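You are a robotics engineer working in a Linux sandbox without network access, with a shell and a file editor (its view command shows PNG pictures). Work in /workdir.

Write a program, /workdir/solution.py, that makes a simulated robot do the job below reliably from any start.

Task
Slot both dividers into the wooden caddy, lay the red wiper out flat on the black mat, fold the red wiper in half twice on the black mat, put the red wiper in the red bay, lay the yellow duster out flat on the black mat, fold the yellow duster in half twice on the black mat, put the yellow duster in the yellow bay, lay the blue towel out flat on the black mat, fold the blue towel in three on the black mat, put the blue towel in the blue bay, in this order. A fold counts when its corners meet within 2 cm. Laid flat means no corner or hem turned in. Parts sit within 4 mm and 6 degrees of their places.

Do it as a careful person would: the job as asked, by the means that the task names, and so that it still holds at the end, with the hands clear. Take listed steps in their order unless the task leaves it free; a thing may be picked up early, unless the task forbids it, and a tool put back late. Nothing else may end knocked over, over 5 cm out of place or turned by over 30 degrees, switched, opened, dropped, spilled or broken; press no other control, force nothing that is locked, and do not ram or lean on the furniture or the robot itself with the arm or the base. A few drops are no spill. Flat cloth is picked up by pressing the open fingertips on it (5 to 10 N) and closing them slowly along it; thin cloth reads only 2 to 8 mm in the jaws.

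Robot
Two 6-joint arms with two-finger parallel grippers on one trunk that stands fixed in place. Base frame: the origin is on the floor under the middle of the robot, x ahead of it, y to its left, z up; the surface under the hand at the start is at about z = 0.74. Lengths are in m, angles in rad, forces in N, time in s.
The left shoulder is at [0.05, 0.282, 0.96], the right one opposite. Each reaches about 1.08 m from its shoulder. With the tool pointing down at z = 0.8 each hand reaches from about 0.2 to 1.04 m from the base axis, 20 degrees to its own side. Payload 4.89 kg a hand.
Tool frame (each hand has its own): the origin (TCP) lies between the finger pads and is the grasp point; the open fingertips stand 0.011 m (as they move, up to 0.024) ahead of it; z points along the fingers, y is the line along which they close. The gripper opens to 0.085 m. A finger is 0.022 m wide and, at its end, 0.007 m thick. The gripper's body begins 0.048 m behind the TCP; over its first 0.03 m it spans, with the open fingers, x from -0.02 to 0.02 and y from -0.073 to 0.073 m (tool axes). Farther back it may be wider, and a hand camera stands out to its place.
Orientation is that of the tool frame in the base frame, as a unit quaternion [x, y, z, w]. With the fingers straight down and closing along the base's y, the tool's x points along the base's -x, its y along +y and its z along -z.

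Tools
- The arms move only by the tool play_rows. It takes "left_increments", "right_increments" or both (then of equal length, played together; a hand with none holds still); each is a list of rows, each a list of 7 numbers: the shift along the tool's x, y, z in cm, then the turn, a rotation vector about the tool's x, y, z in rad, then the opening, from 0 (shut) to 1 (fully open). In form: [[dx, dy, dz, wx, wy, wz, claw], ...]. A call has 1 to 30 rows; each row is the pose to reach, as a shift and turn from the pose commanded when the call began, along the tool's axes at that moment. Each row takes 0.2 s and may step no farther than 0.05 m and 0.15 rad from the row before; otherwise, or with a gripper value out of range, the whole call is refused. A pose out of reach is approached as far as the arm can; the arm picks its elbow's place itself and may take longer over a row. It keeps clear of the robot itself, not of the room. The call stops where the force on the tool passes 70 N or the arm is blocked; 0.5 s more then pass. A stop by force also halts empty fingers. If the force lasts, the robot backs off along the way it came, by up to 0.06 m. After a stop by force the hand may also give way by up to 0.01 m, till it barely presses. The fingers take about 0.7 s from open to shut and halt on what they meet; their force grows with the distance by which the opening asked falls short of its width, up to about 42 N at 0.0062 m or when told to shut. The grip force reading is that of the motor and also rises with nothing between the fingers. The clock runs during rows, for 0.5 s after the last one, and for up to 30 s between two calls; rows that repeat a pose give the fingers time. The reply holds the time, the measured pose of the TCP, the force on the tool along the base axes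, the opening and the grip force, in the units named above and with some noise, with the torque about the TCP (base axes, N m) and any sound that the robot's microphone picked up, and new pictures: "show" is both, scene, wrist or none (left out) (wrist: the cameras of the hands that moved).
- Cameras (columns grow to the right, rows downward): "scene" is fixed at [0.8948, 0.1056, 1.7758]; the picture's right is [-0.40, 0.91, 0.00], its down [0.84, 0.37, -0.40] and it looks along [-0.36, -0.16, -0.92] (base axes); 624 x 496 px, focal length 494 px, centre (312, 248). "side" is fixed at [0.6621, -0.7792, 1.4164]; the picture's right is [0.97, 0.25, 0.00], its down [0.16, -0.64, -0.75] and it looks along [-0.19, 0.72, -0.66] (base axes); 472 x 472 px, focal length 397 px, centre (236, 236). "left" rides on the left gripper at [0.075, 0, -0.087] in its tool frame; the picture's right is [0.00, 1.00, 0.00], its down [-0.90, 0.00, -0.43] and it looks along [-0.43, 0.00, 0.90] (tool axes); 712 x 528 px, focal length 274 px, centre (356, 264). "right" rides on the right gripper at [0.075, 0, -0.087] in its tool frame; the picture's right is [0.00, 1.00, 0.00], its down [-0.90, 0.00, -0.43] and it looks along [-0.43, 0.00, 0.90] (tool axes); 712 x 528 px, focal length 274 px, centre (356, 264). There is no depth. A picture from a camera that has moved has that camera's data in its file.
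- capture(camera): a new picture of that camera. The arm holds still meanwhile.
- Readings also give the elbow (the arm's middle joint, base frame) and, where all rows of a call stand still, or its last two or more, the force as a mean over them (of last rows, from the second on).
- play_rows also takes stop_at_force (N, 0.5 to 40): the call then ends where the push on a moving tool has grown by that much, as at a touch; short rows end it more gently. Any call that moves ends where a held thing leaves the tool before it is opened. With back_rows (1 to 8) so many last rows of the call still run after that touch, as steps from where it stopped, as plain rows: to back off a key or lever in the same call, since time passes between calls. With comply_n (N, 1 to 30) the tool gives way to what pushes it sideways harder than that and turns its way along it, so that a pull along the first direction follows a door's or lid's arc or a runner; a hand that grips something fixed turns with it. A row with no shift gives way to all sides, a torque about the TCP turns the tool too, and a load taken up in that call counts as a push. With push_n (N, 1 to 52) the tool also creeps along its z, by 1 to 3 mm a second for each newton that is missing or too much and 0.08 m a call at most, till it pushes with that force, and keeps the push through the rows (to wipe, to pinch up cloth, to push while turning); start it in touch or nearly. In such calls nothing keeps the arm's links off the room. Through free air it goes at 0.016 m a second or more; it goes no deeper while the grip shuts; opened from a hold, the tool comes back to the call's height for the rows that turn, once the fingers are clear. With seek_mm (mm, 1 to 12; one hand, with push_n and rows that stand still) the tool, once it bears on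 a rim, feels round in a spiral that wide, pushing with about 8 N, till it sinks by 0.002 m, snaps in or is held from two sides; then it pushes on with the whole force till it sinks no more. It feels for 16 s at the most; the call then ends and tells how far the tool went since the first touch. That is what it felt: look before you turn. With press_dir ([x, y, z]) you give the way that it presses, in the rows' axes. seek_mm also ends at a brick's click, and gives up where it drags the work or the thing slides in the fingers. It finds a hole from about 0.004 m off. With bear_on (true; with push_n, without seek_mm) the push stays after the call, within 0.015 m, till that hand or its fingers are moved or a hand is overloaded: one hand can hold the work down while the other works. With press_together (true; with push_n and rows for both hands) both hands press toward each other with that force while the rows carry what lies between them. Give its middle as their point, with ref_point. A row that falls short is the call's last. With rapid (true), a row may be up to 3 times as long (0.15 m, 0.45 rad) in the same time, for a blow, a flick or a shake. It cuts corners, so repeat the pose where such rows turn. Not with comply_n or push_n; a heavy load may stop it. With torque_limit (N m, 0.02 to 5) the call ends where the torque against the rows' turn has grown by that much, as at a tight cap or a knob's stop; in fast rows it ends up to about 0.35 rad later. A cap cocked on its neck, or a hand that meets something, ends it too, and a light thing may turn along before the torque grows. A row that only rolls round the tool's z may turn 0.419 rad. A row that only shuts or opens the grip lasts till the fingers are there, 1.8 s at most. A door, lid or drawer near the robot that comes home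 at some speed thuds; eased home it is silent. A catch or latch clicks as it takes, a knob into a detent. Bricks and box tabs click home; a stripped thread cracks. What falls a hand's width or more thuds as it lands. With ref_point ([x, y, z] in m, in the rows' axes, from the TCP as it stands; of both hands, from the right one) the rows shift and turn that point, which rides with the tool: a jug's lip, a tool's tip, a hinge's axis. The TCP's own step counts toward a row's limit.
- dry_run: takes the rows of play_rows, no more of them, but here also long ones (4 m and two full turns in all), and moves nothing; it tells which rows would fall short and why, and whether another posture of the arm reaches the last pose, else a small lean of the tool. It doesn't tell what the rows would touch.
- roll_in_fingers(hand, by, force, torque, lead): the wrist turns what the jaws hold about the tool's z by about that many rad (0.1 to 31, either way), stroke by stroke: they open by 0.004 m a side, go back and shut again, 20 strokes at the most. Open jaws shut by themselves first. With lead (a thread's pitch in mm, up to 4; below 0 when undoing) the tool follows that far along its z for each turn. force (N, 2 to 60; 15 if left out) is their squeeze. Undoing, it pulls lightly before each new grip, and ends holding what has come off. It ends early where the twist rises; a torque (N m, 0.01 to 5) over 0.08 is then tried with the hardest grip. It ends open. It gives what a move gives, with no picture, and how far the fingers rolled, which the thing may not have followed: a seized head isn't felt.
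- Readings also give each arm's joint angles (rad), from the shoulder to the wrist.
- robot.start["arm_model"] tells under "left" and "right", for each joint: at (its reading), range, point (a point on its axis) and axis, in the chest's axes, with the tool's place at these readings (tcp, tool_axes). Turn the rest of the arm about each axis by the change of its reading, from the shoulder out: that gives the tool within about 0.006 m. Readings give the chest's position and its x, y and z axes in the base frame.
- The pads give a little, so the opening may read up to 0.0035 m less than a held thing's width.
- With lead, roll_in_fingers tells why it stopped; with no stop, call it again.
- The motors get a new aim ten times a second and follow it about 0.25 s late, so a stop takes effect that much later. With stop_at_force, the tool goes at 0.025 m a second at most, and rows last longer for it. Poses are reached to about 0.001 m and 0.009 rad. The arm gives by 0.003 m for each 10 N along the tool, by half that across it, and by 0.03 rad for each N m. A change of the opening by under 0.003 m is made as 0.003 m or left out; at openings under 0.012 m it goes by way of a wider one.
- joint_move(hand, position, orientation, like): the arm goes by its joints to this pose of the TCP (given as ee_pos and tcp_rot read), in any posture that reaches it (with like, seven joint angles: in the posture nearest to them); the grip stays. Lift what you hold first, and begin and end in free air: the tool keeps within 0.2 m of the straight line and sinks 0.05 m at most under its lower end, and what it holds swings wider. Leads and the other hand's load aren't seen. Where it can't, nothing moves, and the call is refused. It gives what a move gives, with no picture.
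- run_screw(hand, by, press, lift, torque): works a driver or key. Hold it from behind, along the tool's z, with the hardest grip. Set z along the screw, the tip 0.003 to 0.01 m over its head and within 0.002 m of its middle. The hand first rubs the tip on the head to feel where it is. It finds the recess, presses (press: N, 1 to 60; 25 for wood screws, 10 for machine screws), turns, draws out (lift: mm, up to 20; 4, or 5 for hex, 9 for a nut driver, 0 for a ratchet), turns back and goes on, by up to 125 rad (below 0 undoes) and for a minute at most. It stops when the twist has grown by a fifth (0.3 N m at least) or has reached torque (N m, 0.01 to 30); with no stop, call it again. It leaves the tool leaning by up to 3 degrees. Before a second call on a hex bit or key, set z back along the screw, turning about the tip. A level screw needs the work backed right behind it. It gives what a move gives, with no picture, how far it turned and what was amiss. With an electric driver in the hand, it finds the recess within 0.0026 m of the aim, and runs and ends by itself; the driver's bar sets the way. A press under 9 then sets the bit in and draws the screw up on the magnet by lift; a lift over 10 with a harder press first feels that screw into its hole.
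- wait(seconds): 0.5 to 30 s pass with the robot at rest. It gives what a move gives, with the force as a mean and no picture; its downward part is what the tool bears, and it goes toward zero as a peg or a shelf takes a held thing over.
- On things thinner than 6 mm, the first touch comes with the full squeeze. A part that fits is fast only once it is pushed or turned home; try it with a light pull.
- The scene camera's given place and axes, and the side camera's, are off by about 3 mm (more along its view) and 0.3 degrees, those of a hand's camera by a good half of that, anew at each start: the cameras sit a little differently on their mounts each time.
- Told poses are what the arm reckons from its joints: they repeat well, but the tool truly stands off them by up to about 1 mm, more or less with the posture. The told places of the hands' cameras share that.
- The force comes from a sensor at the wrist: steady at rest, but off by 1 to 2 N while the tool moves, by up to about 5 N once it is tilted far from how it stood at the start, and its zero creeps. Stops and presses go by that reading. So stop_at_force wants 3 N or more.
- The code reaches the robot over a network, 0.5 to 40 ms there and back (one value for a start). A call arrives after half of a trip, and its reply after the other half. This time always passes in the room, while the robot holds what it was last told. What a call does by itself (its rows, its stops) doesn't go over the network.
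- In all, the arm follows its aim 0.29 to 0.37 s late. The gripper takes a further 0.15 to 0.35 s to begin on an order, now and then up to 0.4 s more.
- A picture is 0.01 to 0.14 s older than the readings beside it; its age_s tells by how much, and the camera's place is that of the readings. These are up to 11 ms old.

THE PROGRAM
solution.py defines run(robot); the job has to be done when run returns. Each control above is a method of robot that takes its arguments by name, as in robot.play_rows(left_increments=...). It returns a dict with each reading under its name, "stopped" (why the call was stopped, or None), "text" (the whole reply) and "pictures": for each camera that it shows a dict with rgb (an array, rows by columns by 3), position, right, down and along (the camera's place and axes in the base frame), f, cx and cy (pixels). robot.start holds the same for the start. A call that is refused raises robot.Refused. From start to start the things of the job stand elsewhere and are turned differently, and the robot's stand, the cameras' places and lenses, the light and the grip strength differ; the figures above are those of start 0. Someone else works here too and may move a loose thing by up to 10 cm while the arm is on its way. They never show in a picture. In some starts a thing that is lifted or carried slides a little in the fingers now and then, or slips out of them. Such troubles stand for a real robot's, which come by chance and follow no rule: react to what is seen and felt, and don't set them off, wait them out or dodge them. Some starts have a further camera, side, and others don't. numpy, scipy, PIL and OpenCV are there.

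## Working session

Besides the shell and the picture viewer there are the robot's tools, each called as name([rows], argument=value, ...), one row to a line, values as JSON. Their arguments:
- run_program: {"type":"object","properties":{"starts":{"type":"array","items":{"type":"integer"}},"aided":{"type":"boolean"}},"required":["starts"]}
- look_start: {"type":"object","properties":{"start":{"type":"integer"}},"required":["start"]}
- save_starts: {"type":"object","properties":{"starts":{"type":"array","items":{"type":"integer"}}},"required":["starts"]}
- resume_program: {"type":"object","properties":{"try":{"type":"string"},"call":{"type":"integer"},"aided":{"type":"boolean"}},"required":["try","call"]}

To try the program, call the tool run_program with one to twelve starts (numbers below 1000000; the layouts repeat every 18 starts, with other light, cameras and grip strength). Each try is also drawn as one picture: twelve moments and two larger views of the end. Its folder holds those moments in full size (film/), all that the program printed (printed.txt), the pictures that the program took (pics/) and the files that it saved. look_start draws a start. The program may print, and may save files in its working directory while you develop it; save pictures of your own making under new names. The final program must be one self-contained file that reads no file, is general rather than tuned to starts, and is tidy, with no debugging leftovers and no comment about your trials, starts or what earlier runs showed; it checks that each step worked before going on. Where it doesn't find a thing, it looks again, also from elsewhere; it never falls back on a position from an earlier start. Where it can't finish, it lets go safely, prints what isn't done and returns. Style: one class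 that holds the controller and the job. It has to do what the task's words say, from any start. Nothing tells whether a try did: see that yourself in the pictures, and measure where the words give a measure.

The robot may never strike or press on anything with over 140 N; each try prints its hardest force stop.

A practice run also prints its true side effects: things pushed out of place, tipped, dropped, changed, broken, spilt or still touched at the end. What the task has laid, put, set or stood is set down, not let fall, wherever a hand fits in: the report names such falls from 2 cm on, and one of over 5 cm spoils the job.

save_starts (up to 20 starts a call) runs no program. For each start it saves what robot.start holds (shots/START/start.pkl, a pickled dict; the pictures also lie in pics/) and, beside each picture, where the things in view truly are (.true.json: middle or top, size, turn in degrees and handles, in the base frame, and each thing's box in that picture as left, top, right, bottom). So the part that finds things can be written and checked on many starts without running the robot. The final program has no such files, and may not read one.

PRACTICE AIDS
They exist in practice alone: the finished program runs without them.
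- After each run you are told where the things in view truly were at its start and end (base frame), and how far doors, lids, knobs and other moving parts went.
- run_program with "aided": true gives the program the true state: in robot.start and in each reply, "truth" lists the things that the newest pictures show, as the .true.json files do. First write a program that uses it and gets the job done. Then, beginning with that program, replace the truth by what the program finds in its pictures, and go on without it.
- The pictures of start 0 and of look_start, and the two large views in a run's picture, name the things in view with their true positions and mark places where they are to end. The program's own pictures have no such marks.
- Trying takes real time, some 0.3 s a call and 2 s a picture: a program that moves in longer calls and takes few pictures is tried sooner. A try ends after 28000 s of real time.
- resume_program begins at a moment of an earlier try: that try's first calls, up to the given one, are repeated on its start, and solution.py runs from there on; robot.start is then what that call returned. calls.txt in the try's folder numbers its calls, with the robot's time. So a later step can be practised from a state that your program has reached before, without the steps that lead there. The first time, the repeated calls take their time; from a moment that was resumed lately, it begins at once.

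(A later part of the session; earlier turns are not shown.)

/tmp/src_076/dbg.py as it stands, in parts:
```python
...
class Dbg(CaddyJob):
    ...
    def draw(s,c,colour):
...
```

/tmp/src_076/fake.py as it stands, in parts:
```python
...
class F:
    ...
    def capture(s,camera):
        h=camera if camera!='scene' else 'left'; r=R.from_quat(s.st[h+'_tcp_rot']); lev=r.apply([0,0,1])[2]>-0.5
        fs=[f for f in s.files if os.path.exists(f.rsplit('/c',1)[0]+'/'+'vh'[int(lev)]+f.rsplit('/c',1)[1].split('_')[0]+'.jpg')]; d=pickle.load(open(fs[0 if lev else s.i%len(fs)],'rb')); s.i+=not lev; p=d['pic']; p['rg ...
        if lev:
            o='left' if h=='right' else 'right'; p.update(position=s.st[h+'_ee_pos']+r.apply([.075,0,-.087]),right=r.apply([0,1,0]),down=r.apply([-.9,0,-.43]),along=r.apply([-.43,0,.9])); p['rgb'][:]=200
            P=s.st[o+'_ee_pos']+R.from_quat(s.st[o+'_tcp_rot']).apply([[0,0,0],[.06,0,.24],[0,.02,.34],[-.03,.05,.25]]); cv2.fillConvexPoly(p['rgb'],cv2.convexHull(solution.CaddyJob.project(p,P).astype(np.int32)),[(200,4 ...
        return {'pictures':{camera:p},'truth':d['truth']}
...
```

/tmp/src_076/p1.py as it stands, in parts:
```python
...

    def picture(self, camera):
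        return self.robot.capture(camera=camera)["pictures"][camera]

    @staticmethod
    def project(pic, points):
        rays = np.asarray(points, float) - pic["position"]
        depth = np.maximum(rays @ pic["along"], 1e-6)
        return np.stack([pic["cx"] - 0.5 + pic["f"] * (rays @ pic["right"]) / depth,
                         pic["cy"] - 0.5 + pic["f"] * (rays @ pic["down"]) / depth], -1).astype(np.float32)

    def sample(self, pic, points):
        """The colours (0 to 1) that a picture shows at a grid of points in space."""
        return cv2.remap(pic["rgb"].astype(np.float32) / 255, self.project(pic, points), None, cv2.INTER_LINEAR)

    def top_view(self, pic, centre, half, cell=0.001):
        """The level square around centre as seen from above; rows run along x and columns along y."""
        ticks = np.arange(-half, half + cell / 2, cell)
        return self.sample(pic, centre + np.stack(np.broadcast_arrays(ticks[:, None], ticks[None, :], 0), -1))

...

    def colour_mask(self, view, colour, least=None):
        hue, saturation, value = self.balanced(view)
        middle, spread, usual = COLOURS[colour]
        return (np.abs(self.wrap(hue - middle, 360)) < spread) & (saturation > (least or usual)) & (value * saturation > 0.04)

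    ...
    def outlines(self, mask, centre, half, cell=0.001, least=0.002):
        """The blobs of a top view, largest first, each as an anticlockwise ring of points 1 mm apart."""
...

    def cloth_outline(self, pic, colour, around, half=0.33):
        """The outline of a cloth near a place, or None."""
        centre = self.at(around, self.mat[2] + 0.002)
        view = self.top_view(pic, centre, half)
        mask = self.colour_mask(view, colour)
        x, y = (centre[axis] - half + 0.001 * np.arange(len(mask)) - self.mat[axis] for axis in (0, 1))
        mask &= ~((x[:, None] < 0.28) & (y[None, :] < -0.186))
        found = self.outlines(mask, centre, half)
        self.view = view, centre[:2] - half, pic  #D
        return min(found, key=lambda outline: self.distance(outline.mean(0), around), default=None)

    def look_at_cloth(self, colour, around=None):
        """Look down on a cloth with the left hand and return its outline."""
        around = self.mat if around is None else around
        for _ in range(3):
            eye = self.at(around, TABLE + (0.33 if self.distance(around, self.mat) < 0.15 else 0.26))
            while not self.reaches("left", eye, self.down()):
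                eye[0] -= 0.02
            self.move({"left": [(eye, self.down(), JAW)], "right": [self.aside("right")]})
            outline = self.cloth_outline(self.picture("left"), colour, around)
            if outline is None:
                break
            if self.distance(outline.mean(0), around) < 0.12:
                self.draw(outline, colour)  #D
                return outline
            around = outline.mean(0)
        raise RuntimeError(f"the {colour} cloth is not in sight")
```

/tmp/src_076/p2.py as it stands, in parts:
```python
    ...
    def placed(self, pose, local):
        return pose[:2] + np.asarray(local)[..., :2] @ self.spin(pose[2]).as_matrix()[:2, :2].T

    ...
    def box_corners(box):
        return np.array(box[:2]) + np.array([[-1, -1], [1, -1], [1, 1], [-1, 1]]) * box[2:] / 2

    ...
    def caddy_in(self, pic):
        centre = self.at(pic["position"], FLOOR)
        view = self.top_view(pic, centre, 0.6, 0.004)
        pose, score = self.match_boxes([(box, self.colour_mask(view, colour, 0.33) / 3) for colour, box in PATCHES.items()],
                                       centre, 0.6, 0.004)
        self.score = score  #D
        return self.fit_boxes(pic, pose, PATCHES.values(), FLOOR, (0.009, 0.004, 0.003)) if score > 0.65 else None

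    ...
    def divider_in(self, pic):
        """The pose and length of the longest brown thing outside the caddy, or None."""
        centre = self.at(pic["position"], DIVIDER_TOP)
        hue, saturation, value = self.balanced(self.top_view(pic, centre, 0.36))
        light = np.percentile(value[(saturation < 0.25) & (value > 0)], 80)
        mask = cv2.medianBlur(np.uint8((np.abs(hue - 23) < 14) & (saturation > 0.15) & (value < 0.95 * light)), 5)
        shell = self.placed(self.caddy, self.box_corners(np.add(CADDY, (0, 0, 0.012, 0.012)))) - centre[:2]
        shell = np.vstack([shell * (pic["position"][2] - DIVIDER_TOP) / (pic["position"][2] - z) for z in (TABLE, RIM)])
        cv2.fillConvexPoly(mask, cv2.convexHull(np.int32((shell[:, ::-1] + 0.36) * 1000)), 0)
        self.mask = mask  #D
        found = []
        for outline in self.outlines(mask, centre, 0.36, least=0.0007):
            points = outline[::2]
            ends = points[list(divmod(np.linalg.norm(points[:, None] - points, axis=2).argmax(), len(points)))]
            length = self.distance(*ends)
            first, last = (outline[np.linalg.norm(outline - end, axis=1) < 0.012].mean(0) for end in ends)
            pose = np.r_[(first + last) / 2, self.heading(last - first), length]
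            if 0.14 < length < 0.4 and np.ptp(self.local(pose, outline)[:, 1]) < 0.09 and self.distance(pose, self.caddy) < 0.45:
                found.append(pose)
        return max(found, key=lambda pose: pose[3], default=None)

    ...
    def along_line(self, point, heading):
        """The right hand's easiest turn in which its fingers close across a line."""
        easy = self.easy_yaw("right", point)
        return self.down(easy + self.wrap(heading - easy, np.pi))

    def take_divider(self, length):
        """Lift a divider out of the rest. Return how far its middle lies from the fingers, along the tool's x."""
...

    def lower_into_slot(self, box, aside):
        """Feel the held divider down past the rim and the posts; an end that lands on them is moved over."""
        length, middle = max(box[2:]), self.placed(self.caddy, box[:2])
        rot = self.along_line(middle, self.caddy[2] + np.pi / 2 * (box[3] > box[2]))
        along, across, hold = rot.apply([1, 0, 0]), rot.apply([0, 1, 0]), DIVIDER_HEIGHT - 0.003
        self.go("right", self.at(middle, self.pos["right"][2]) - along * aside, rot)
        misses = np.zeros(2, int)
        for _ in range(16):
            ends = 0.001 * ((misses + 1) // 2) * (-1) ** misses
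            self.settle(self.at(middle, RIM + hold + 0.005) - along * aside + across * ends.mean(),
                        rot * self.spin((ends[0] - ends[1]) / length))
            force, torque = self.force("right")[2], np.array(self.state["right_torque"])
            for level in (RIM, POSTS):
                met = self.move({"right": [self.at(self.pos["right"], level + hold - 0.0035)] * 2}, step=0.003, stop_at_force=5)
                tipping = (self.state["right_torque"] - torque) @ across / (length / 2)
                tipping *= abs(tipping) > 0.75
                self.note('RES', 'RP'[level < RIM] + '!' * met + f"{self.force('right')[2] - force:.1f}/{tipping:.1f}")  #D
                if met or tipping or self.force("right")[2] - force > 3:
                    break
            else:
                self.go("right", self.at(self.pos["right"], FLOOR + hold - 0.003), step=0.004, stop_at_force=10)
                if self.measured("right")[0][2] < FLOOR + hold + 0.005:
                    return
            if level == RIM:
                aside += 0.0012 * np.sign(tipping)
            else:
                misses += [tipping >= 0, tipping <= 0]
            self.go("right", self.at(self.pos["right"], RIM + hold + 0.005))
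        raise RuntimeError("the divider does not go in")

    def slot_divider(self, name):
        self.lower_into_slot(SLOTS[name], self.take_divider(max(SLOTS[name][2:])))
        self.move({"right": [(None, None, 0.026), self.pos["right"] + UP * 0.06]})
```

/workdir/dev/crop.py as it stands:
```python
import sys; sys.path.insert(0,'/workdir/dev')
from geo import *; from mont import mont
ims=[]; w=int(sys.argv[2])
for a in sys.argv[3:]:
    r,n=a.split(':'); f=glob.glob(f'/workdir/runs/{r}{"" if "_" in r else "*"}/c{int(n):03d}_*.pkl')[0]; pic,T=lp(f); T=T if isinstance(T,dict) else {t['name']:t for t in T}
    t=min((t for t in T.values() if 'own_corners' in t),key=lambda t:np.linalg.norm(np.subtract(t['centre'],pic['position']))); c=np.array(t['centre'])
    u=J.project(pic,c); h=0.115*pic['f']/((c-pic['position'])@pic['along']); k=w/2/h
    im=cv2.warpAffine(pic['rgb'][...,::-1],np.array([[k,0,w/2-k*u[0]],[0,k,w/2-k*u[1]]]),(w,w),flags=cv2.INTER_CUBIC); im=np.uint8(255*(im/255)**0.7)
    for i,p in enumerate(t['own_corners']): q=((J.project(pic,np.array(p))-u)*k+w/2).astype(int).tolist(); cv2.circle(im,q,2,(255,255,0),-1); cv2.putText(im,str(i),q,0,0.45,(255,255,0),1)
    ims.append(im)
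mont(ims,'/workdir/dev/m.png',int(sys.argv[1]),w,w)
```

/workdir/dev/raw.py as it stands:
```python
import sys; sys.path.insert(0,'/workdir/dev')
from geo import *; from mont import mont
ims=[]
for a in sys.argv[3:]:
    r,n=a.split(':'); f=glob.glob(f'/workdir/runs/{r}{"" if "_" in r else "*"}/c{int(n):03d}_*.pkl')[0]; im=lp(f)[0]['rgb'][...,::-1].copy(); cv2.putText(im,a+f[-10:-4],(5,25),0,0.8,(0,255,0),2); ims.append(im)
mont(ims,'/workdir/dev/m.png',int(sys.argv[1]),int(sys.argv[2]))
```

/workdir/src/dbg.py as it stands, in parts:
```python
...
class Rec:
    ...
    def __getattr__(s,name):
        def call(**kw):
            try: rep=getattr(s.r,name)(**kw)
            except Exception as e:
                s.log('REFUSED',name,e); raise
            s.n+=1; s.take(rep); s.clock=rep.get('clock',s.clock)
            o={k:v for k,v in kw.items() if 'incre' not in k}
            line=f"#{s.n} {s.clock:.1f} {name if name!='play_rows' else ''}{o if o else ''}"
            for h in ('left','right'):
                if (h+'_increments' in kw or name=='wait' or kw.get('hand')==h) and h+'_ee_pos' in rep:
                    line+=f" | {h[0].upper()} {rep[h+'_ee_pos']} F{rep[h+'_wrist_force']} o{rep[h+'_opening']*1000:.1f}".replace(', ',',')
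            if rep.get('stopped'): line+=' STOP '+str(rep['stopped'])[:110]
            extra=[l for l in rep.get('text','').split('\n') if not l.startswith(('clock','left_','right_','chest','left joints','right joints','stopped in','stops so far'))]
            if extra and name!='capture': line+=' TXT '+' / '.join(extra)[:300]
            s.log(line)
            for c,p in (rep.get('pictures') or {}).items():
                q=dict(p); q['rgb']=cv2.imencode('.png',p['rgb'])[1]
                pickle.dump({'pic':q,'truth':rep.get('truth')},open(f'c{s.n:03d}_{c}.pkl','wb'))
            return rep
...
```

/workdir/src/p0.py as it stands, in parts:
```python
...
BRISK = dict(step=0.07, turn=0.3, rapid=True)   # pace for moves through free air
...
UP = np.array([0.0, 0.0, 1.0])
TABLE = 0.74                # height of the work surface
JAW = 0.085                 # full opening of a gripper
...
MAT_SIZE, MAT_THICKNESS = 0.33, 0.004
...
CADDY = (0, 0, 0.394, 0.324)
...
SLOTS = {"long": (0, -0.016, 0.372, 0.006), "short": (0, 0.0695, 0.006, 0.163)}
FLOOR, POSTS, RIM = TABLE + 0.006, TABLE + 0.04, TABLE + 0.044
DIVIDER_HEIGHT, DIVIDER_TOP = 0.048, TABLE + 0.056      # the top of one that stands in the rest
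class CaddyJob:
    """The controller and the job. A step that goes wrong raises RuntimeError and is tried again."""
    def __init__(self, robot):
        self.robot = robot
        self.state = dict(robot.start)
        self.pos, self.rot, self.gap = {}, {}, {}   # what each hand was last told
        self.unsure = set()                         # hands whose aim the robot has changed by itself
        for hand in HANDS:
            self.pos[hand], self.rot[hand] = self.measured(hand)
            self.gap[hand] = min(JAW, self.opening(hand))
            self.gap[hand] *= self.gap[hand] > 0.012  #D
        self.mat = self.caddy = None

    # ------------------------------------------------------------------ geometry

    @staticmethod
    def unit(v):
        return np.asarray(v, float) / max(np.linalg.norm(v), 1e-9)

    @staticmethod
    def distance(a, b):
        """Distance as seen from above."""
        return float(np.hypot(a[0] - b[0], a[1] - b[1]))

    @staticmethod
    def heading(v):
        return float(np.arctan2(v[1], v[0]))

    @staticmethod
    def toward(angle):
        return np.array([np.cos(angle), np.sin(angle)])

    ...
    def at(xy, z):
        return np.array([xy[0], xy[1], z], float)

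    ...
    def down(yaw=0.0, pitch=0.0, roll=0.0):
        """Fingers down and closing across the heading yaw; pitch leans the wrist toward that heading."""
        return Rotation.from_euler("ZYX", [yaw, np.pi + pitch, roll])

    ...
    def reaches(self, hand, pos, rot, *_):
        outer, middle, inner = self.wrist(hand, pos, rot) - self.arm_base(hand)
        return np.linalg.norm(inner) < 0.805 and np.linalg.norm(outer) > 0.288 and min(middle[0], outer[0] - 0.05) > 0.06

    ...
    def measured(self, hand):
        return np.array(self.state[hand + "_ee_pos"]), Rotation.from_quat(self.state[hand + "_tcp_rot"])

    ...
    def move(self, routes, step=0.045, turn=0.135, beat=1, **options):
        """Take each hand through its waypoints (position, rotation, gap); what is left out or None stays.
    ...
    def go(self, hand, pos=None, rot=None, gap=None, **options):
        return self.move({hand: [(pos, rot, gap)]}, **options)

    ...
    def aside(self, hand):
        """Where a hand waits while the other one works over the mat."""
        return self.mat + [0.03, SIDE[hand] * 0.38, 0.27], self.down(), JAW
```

```bash
cd /workdir && python3 - <<'E'
p='src/p1.py'; s=open(p).read()
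s=s.replace('''    def picture(self, camera):
        return self.robot.capture(camera=camera)["pictures"][camera]
''','''    def picture(self, camera):
        """A new picture, freed of the colour cast that the grey table had in this camera's first one."""
        pic = self.robot.capture(camera=camera)["pictures"][camera]
        pic = dict(pic, rgb=np.float32(pic["rgb"]) / 255)
        if camera not in self.casts:
            pixels, cast = self.top_view(pic, np.array([0.62, 0, TABLE]), 0.28, 0.004).reshape(-1, 3), 1
            for _ in range(2):
                grey = pixels[(pixels / cast).min(1) > np.maximum(0.2, 0.72 * (pixels / cast).max(1))]
                if len(grey):
                    cast = np.median(grey[grey[:, 1] > 0.7 * np.percentile(grey[:, 1], 90)], axis=0)
                    cast /= cast.mean()
            self.casts[camera] = cast
        return dict(pic, rgb=pic["rgb"] / self.casts[camera])
''')
s=s.replace('pic["rgb"].astype(np.float32) / 255, self.project','pic["rgb"], self.project')
old=s[s.index('    @staticmethod\n    def balanced'):s.index('    def colour_mask')]
s=s.replace(old,'''    @staticmethod
    def shades(view):
        """Hue, saturation and value of a view."""
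        return cv2.split(cv2.cvtColor(cv2.GaussianBlur(view, (0, 0), 0.8), cv2.COLOR_RGB2HSV))

''').replace('self.balanced','self.shades')
old=s[s.index('    def cloth_outline'):]
s=s.replace(old,'''    def cloth_outline(self, pic, colour, around, half=0.33):
        """The outline of the cloth nearest to a place, or None. What is in the caddy or off the table is left out."""
        centre, cell = self.at(around, self.mat[2] + 0.002), half / 330
        view = self.top_view(pic, centre, half, cell)
        mask = np.uint8(self.colour_mask(view, colour))
        mask[:max(0, int((self.mat[0] - MAT_SIZE / 2 - 0.06 - centre[0] + half) / cell))] = 0
        self.blank(mask, pic, centre, cell, np.subtract(CADDY, (0, 0, 0.004, 0.004)), (TABLE, RIM))
        found = self.outlines(mask, centre, half, cell, least=0.004)
        self.view = view, centre[:2] - half, pic  #D
        return min(found, key=lambda outline: self.distance(outline.mean(0), around), default=None)

    def blank(self, mask, pic, centre, cell, box, heights):
        """Clear what a box of the caddy covers in the mask of a top view."""
        eye = pic["position"]
        corners = np.vstack([eye[:2] + (self.placed(self.caddy, self.box_corners(box)) - eye[:2])
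                             * (eye[2] - centre[2]) / (eye[2] - z) for z in heights])
        cells = (corners - centre[:2])[:, ::-1] / cell + len(mask) / 2
        cv2.fillConvexPoly(mask, cv2.convexHull(np.int32(cells)), 0)

    def look_at_cloth(self, colour, height=0.3):
        """Find a cloth, look straight down on it with the left hand and return its outline."""
        for shift in ((0, 0), (0.25, 0), (0.1, 0.3), (0.3, 0.3), (0.25, -0.15)):
            around = self.mat[:2] + shift
            for _ in range(3):
                eye = self.at(around + [0.02, 0], TABLE + (height if self.distance(around, self.mat) < 0.15 else 0.26))
                while not self.reaches("left", eye, self.down()) and eye[0] > 0.5:
                    eye[0] -= 0.02
                self.move({"left": [(eye, self.down(), JAW)] * 3, "right": [self.aside("right")]}, **BRISK)
                pic = self.picture("left")
                outline = self.cloth_outline(pic, colour, self.mat, 0.66)
                if outline is not None:
                    outline = self.cloth_outline(pic, colour, outline.mean(0))
                if outline is None:
                    break
                if self.distance(outline.mean(0), around) < 0.09:
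                    self.draw(outline, colour)  #D
                    return outline
                around = outline.mean(0)
        raise RuntimeError(f"the {colour} cloth is not in sight")

''')
open(p,'w').write(s)
p='src/p0.py'; s=open(p).read()
s=s.replace("        self.mat = self.caddy = None\n","        self.mat = self.caddy = None\n        self.casts = {}                             # each camera's colour cast\n        self.missed = []                            # places where a pinch has just come up empty\n")
open(p,'w').write(s)

p='src/p2.py'; s=open(p).read().replace('self.balanced','self.shades')
old=s[s.index('    def lower_into_slot'):]
s=s.replace(old,'''    def lower_into_slot(self, box, aside):
        """Lower the held divider end by end, waggling each end until it finds the gap between its posts. True if it is in."""
        length, heading = max(box[2:]), self.caddy[2] + np.pi / 2 * (box[3] > box[2])
        middle, along = self.at(self.placed(self.caddy, box[:2]), 0), self.at(self.toward(heading), 0)
        level, across = self.along_line(middle, heading), np.cross(UP, along)
        hold = UP * (DIVIDER_HEIGHT - 0.003) - along * length / 2 - level.apply([aside, 0, 0])

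        def pose(ahead, first, second, first_off=0.0, second_off=0.0):
            """The waypoint for these heights of the divider's lower corners, and these shifts along and across the slot."""
            turn = Rotation.from_rotvec((across * (second - first) + UP * (first_off - second_off)) / length)
            return middle + along * (length / 2 + ahead) + across * first_off + UP * first + turn.apply(hold), turn * level

        high, low = (FLOOR + DIVIDER_HEIGHT if length < 0.3 else RIM) + 0.005, POSTS - 0.007
        waggle = list(zip(np.linspace(POSTS + 0.003, low, 24), 0.003 * np.sin(np.linspace(0, 6 * np.pi, 25)[1:])))
        start = pose(-0.003, POSTS + 0.006, high)
        self.go("right", self.at(start[0], self.pos["right"][2]), level)
        self.held('over')  #D
        self.move({"right": [start] + [pose(-0.003, z, high, off) for z, off in waggle]})
        self.held('A')  #D
        self.move({"right": [pose(0.002, low, z) for z in (high, high, *np.arange(high, POSTS + 0.003, -0.003))]
                   + [pose(0.0005, low, z, 0, off) for z, off in waggle]})
        self.held('B')  #D
        self.move({"right": [pose(0, low - 0.004, low - 0.004), pose(0, FLOOR - 0.003, FLOOR - 0.003)]},
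                  step=0.004, stop_at_force=12)
        self.held('in')  #D
        return self.measured("right")[0][2] < FLOOR + hold[2] + 0.005

    def slot_divider(self, name):
        done = self.lower_into_slot(SLOTS[name], self.take_divider(max(SLOTS[name][2:])))
        self.move({"right": [(None, None, 0.026)] * 3 + [self.pos["right"] + UP * 0.06]})
        return done

''')
s=s.replace('''        shell = self.placed(self.caddy, self.box_corners(np.add(CADDY, (0, 0, 0.012, 0.012)))) - centre[:2]
        shell = np.vstack([shell * (pic["position"][2] - DIVIDER_TOP) / (pic["position"][2] - z) for z in (TABLE, RIM)])
        cv2.fillConvexPoly(mask, cv2.convexHull(np.int32((shell[:, ::-1] + 0.36) * 1000)), 0)
''','''        self.blank(mask, pic, centre, 0.001, np.add(CADDY, (0, 0, 0.012, 0.012)), (TABLE, RIM))
''')
open(p,'w').write(s)
E
cat > dev/geo.py <<'E'
import pickle,json,sys,cv2,glob,warnings,os,numpy as np
warnings.simplefilter('ignore')
sys.path.insert(0,'/workdir'); import solution
J=solution.CaddyJob.__new__(solution.CaddyJob); J.note=lambda *a:None
def load(k):
    st=pickle.load(open(f'/workdir/shots/{k}/start.pkl','rb')); T={t['name']:t for f in glob.glob(f'/workdir/shots/{k}/pics/*.true.json') for t in json.load(open(f))['things']}; return st,T
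CAST={}
def lp(f):
    run,cam=os.path.dirname(f),f.split('_')[-1][:-4]
    if (run,cam) not in CAST: CAST[run,cam]={}; lp(sorted(glob.glob(f'{run}/c*_{cam}.pkl'))[0])
    d=pickle.load(open(f,'rb')); p=d['pic']; p['rgb']=cv2.imdecode(p['rgb'],1)
    J.casts=CAST[run,cam]; J.robot=type('R',(),{'capture':staticmethod(lambda camera:{'pictures':{cam:p}})}); q=J.picture(cam); q['raw']=p['rgb']
    return q,{t['name']:t for t in d['truth'] or []}
E
sed -i "s/p\['rgb'\]/p['raw']/g" dev/raw.py dev/crop.py; grep -n "lp\|raw" dev/raw.py dev/crop.py | head; echo > src/nil.py; sh dev/v.sh nil.py; python3 - <<'E'
import sys; sys.path.insert(0,'/workdir/dev')
from geo import *
p,T=lp('/workdir/runs/030_start0/c016_right.pkl'); print(J.caddy_in(p),J.score)
ims=[]
for k in range(12):
    _,T0=load(k); J.caddy=np.r_[T0['wooden caddy']['centre'][:2],0]; out=[]
    fs=sorted(glob.glob(f'/workdir/runs/030_start{k}/c*right.pkl'))
    for f in fs[5:6]:
        p,T=lp(f); d=J.divider_in(p); v=J.top_view(p,J.at(p['position'],.796),.36); h,s,val=J.shades(v); light=np.percentile(val[(s<.25)&(val>0)],80)
        t=T['long divider']; P=np.array(t['centre'][:2])+np.linspace(-.17,.17,30)[:,None]*J.toward(np.radians(t['yaw'])); i=tuple(np.int32((P-p['position'][:2]+.36)*1000+.5).T)
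        p0,_=lp(fs[0]); fl=J.shades(J.top_view(p0,J.at(J.caddy[:2]+[-.17,-.3],.74),.03))
        print(k,'div %d/%.2f/%.2f'%(np.median(h[i]),np.median(s[i]),np.median(val[i])/light),'floor',[round(float(np.median(x)),2) for x in fl])
        v[J.mask>0]=v[J.mask>0]*.5+[0,.5,0]; ims.append(cv2.resize(v[...,::-1]*255,(400,400)))
cv2.imwrite('/workdir/dev/m.png',np.vstack([np.hstack(ims[i:i+4]) for i in (0,4,8)]))
E
```

```text
dev/raw.py:5:    r,n=a.split(':'); f=glob.glob(f'/workdir/runs/{r}{"" if "_" in r else "*"}/c{int(n):03d}_*.pkl')[0]; im=lp(f)[0]['rgb'][...,::-1].copy(); cv2.putText(im,a+f[-10:-4],(5,25),0,0.8,(0,255,0),2); ims.append(im)
dev/crop.py:5:    r,n=a.split(':'); f=glob.glob(f'/workdir/runs/{r}{"" if "_" in r else "*"}/c{int(n):03d}_*.pkl')[0]; pic,T=lp(f); T=T if isinstance(T,dict) else {t['name']:t for t in T}
[ 0.46610386 -0.22425949 -0.00174788] 0.910789Traceback (most recent call last):
  File "<stdin>", line 12, in <module>
IndexError: index 753 is out of bounds for axis 0 with size 721
```

View /workdir/dev/m.png

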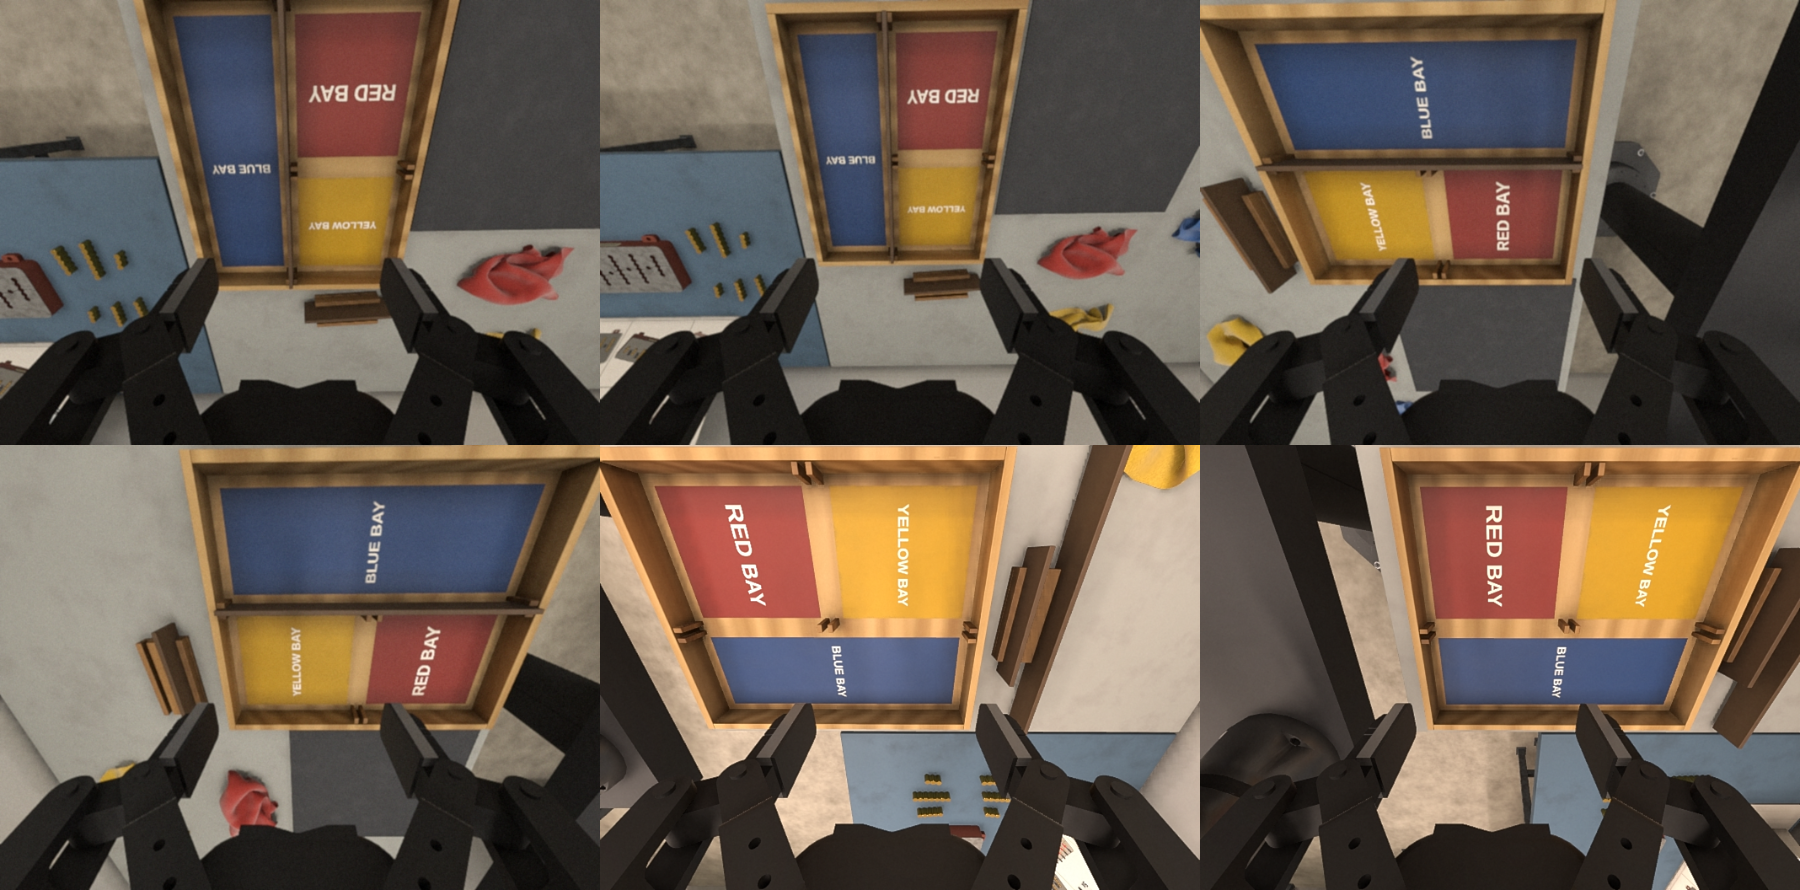

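```bash
cd /workdir && sed -i "s/\['rgb'\]/['raw']/g" dev/raw.py dev/crop.py; cat > /tmp/t.py <<'E'
import sys; sys.path.insert(0,'/workdir/dev')
from geo import *
ims=[]
for k in range(1,12):
    _,T0=load(k); J.caddy=np.r_[T0['wooden caddy']['centre'][:2],0]; out=[]
    fs=sorted(glob.glob(f'/workdir/runs/030_start{k}/c*right.pkl'))
    for f in fs[5:6]+(fs[15:16] if k==6 else []):
        p,T=lp(f); d=J.divider_in(p); v=J.top_view(p,J.at(p['position'],.796),.36); h,s,val=J.shades(v); light=np.percentile(val[(s<.25)&(val>0)],80)
        t=T['long divider']; P=np.array(t['centre'][:2])+np.linspace(-.17,.17,30)[:,None]*J.toward(np.radians(t['yaw'])); i=tuple(np.int32((P-p['position'][:2]+.36)*1000+.5).clip(0,720).T)
        p0,_=lp(fs[0]); fl=J.shades(J.top_view(p0,J.at(J.caddy[:2]+[-.17,-.3],.74),.03))
        print(k,'div %d/%.2f/%.2f'%(np.median(h[i]),np.median(s[i]),np.median(val[i])/light),'floor',[round(float(np.median(x)),2) for x in fl],np.round(np.array(t['centre'][:2])-J.caddy[:2],3),t['yaw'])
        v[J.mask>0]=v[J.mask>0]*.5+[0,.5,0]; ims.append(cv2.resize(v[...,::-1]*255,(400,400)))
cv2.imwrite('/workdir/dev/m.png',np.vstack([np.hstack(ims[i:i+4]) for i in (0,4,8)]).clip(0,255).astype(np.uint8))
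E
python3 /tmp/t.py
```

```text
1 div 0/0.00/0.00 floor [31.12, 0.1, 0.64] [0.289 0.09 ] -95.0
2 div 24/0.27/0.63 floor [31.89, 0.1, 0.57] [0.298 0.017] -88.0
3 div 24/0.27/0.62 floor [29.91, 0.1, 0.63] [ 0.292 -0.003] -72.0
4 div 23/0.27/0.62 floor [31.12, 0.1, 0.63] [0.29  0.029] -84.0
5 div 0/0.00/0.00 floor [30.05, 0.1, 0.79] [0.294 0.005] -88.0
6 div 24/0.24/0.62 floor [33.64, 0.1, 0.66] [0.296 0.089] -86.0
6 div 0/0.00/0.00 floor [33.64, 0.1, 0.66] [ 0.001 -0.016] 180.0
7 div 25/0.14/0.64 floor [30.78, 0.1, 0.57] [0.276 0.064] -100.0Traceback (most recent call last):
  File "/tmp/t.py", line 5, in <module>
    _,T0=load(k); J.caddy=np.r_[T0['wooden caddy']['centre'][:2],0]; out=[]
                                ~~^^^^^^^^^^^^^^^^
KeyError: 'wooden caddy'
```

View /workdir/dev/m.png

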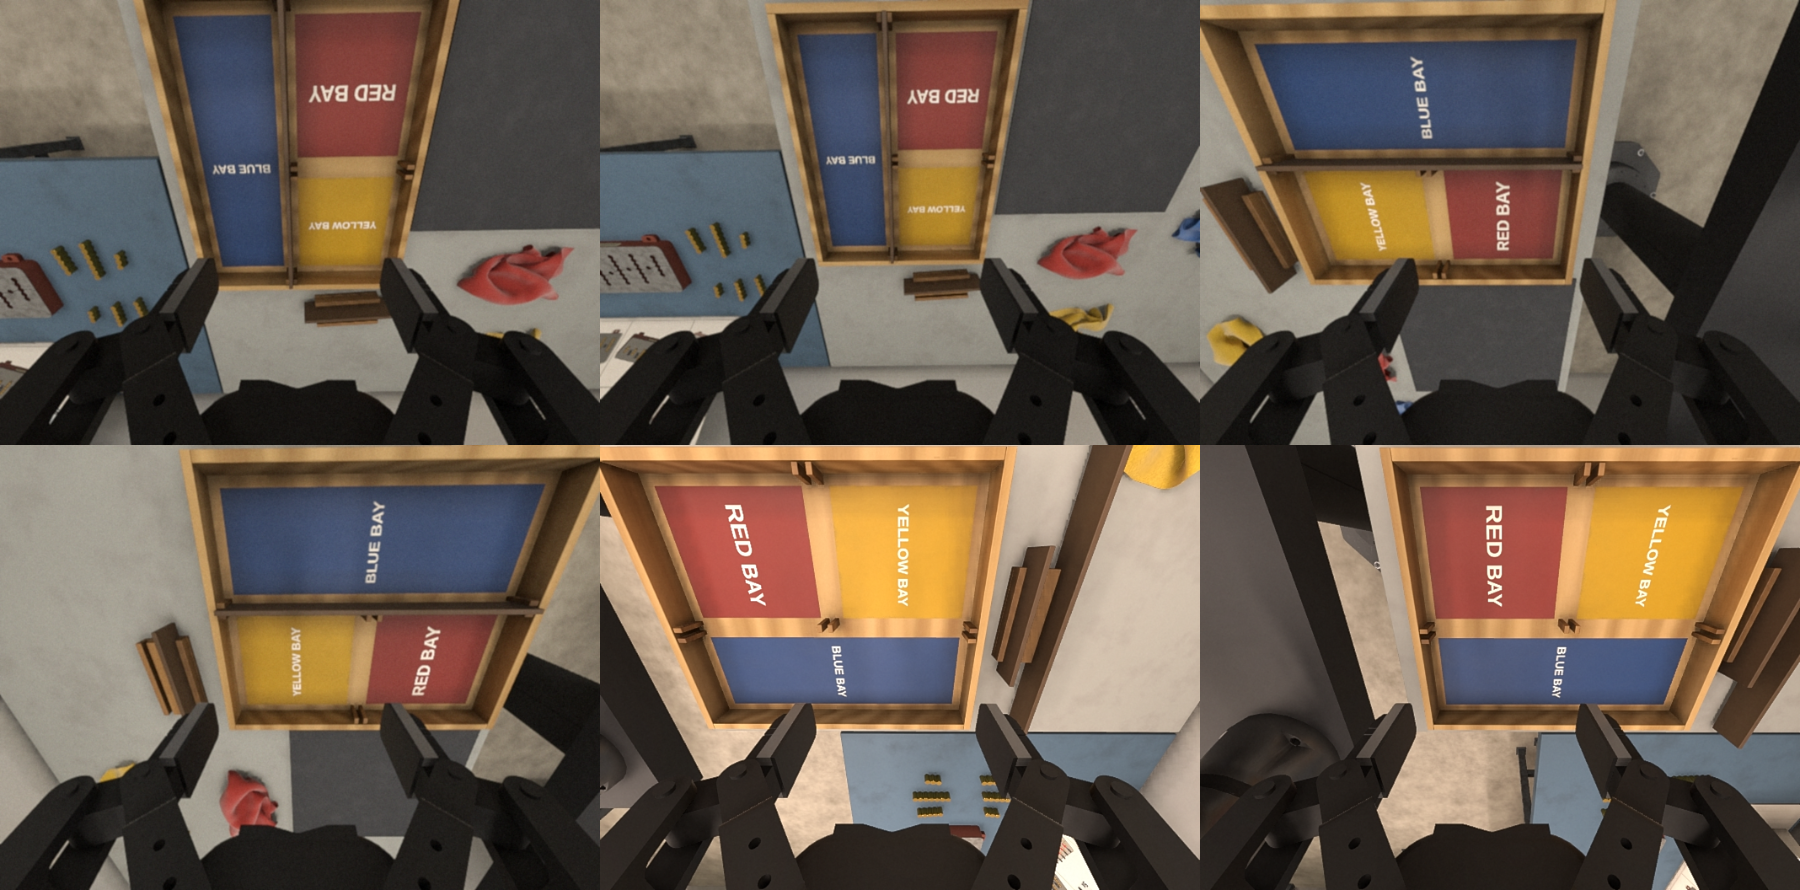

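```bash
cd /workdir && cat > /tmp/t.py <<'E'
import sys; sys.path.insert(0,'/workdir/dev')
from geo import *
for k in range(1,12):
    out=[]; TT={}
    fs=sorted(glob.glob(f'/workdir/runs/030_start{k}/c*right.pkl'))
    for f in fs[:26]:
        p,T=lp(f); TT.update(T); J.caddy=np.r_[TT['wooden caddy']['centre'][:2],0]
        if p['along'][2]>-.8: continue
        if J.distance(p['position'],J.caddy)<.14:
            c=J.caddy_in(p); out.append('c!' if c is None else 'c%d'%(J.distance(c,J.caddy)*1000)); continue
        d=J.divider_in(p)
        out.append(f[-13:-10]+':'+('-' if d is None else '%d/%d'%(min(J.distance(d,TT[n+' divider']['centre']) for n in ('long','short'))*1000,d[3]*1000)))
    print(k,*out)
E
python3 /tmp/t.py
```

```text
1 c1 c1 c1 c1 c0 c1 018:2/365 020:1/366 022:1/365 024:0/365
2 c1 c0 c1 c3 c2 018:2/366 020:2/365 022:2/366 c1 c1 c0 c1 c2 c2 050:1/158 052:1/158 054:1/158 c1
3 c2 c2 c2 c3 c2 018:2/367 020:2/369 022:3/368
4 c0 c2 c2 c1 c0 016:1/366 018:0/366 020:1/367
5 c3 c3 c3 c2 c3 c2 020:3/362 022:4/360 024:1/359 c2 c3 c2 c2 c3 c2 059:3/156 061:2/154 063:1/155 c3
6 c1 c1 c1 c2 c2 018:2/367 020:2/366 022:1/366 024:0/368 c1 c1 c1 c1 c2 c2 054:3/159 056:3/158 058:0/158 060:269/174 062:447/182
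7 c3 c3 c3 c1 c0 018:3/362 020:4/362 022:2/360 024:2/359 c2 c3 c4 c3 c1 c0 065:2/156 067:4/157 069:1/155 071:2/156
8 c1 c1 c1 c1 c2 c3 020:2/365 022:0/365 024:3/364 c1 c1 c1 c2 c2 c3 053:1/158 055:0/157 057:3/157 c1
9 c1 c2 c3 c2 c1 018:3/366 020:2/367 022:2/366
10 c3 c3 c4 c0 c0 016:3/369 018:2/369 020:2/371 022:1/372 c2 c2 c3 c4 c0 c0 115:3/159 117:3/159 119:1/160 121:1/160
11 c0 c1 c0 c0 c0 018:2/363 020:2/362 022:0/363 024:0/364 c0 c0 c1 c0 c0 c0 064:2/156 066:3/156 068:0/157 070:1/156 c0
```

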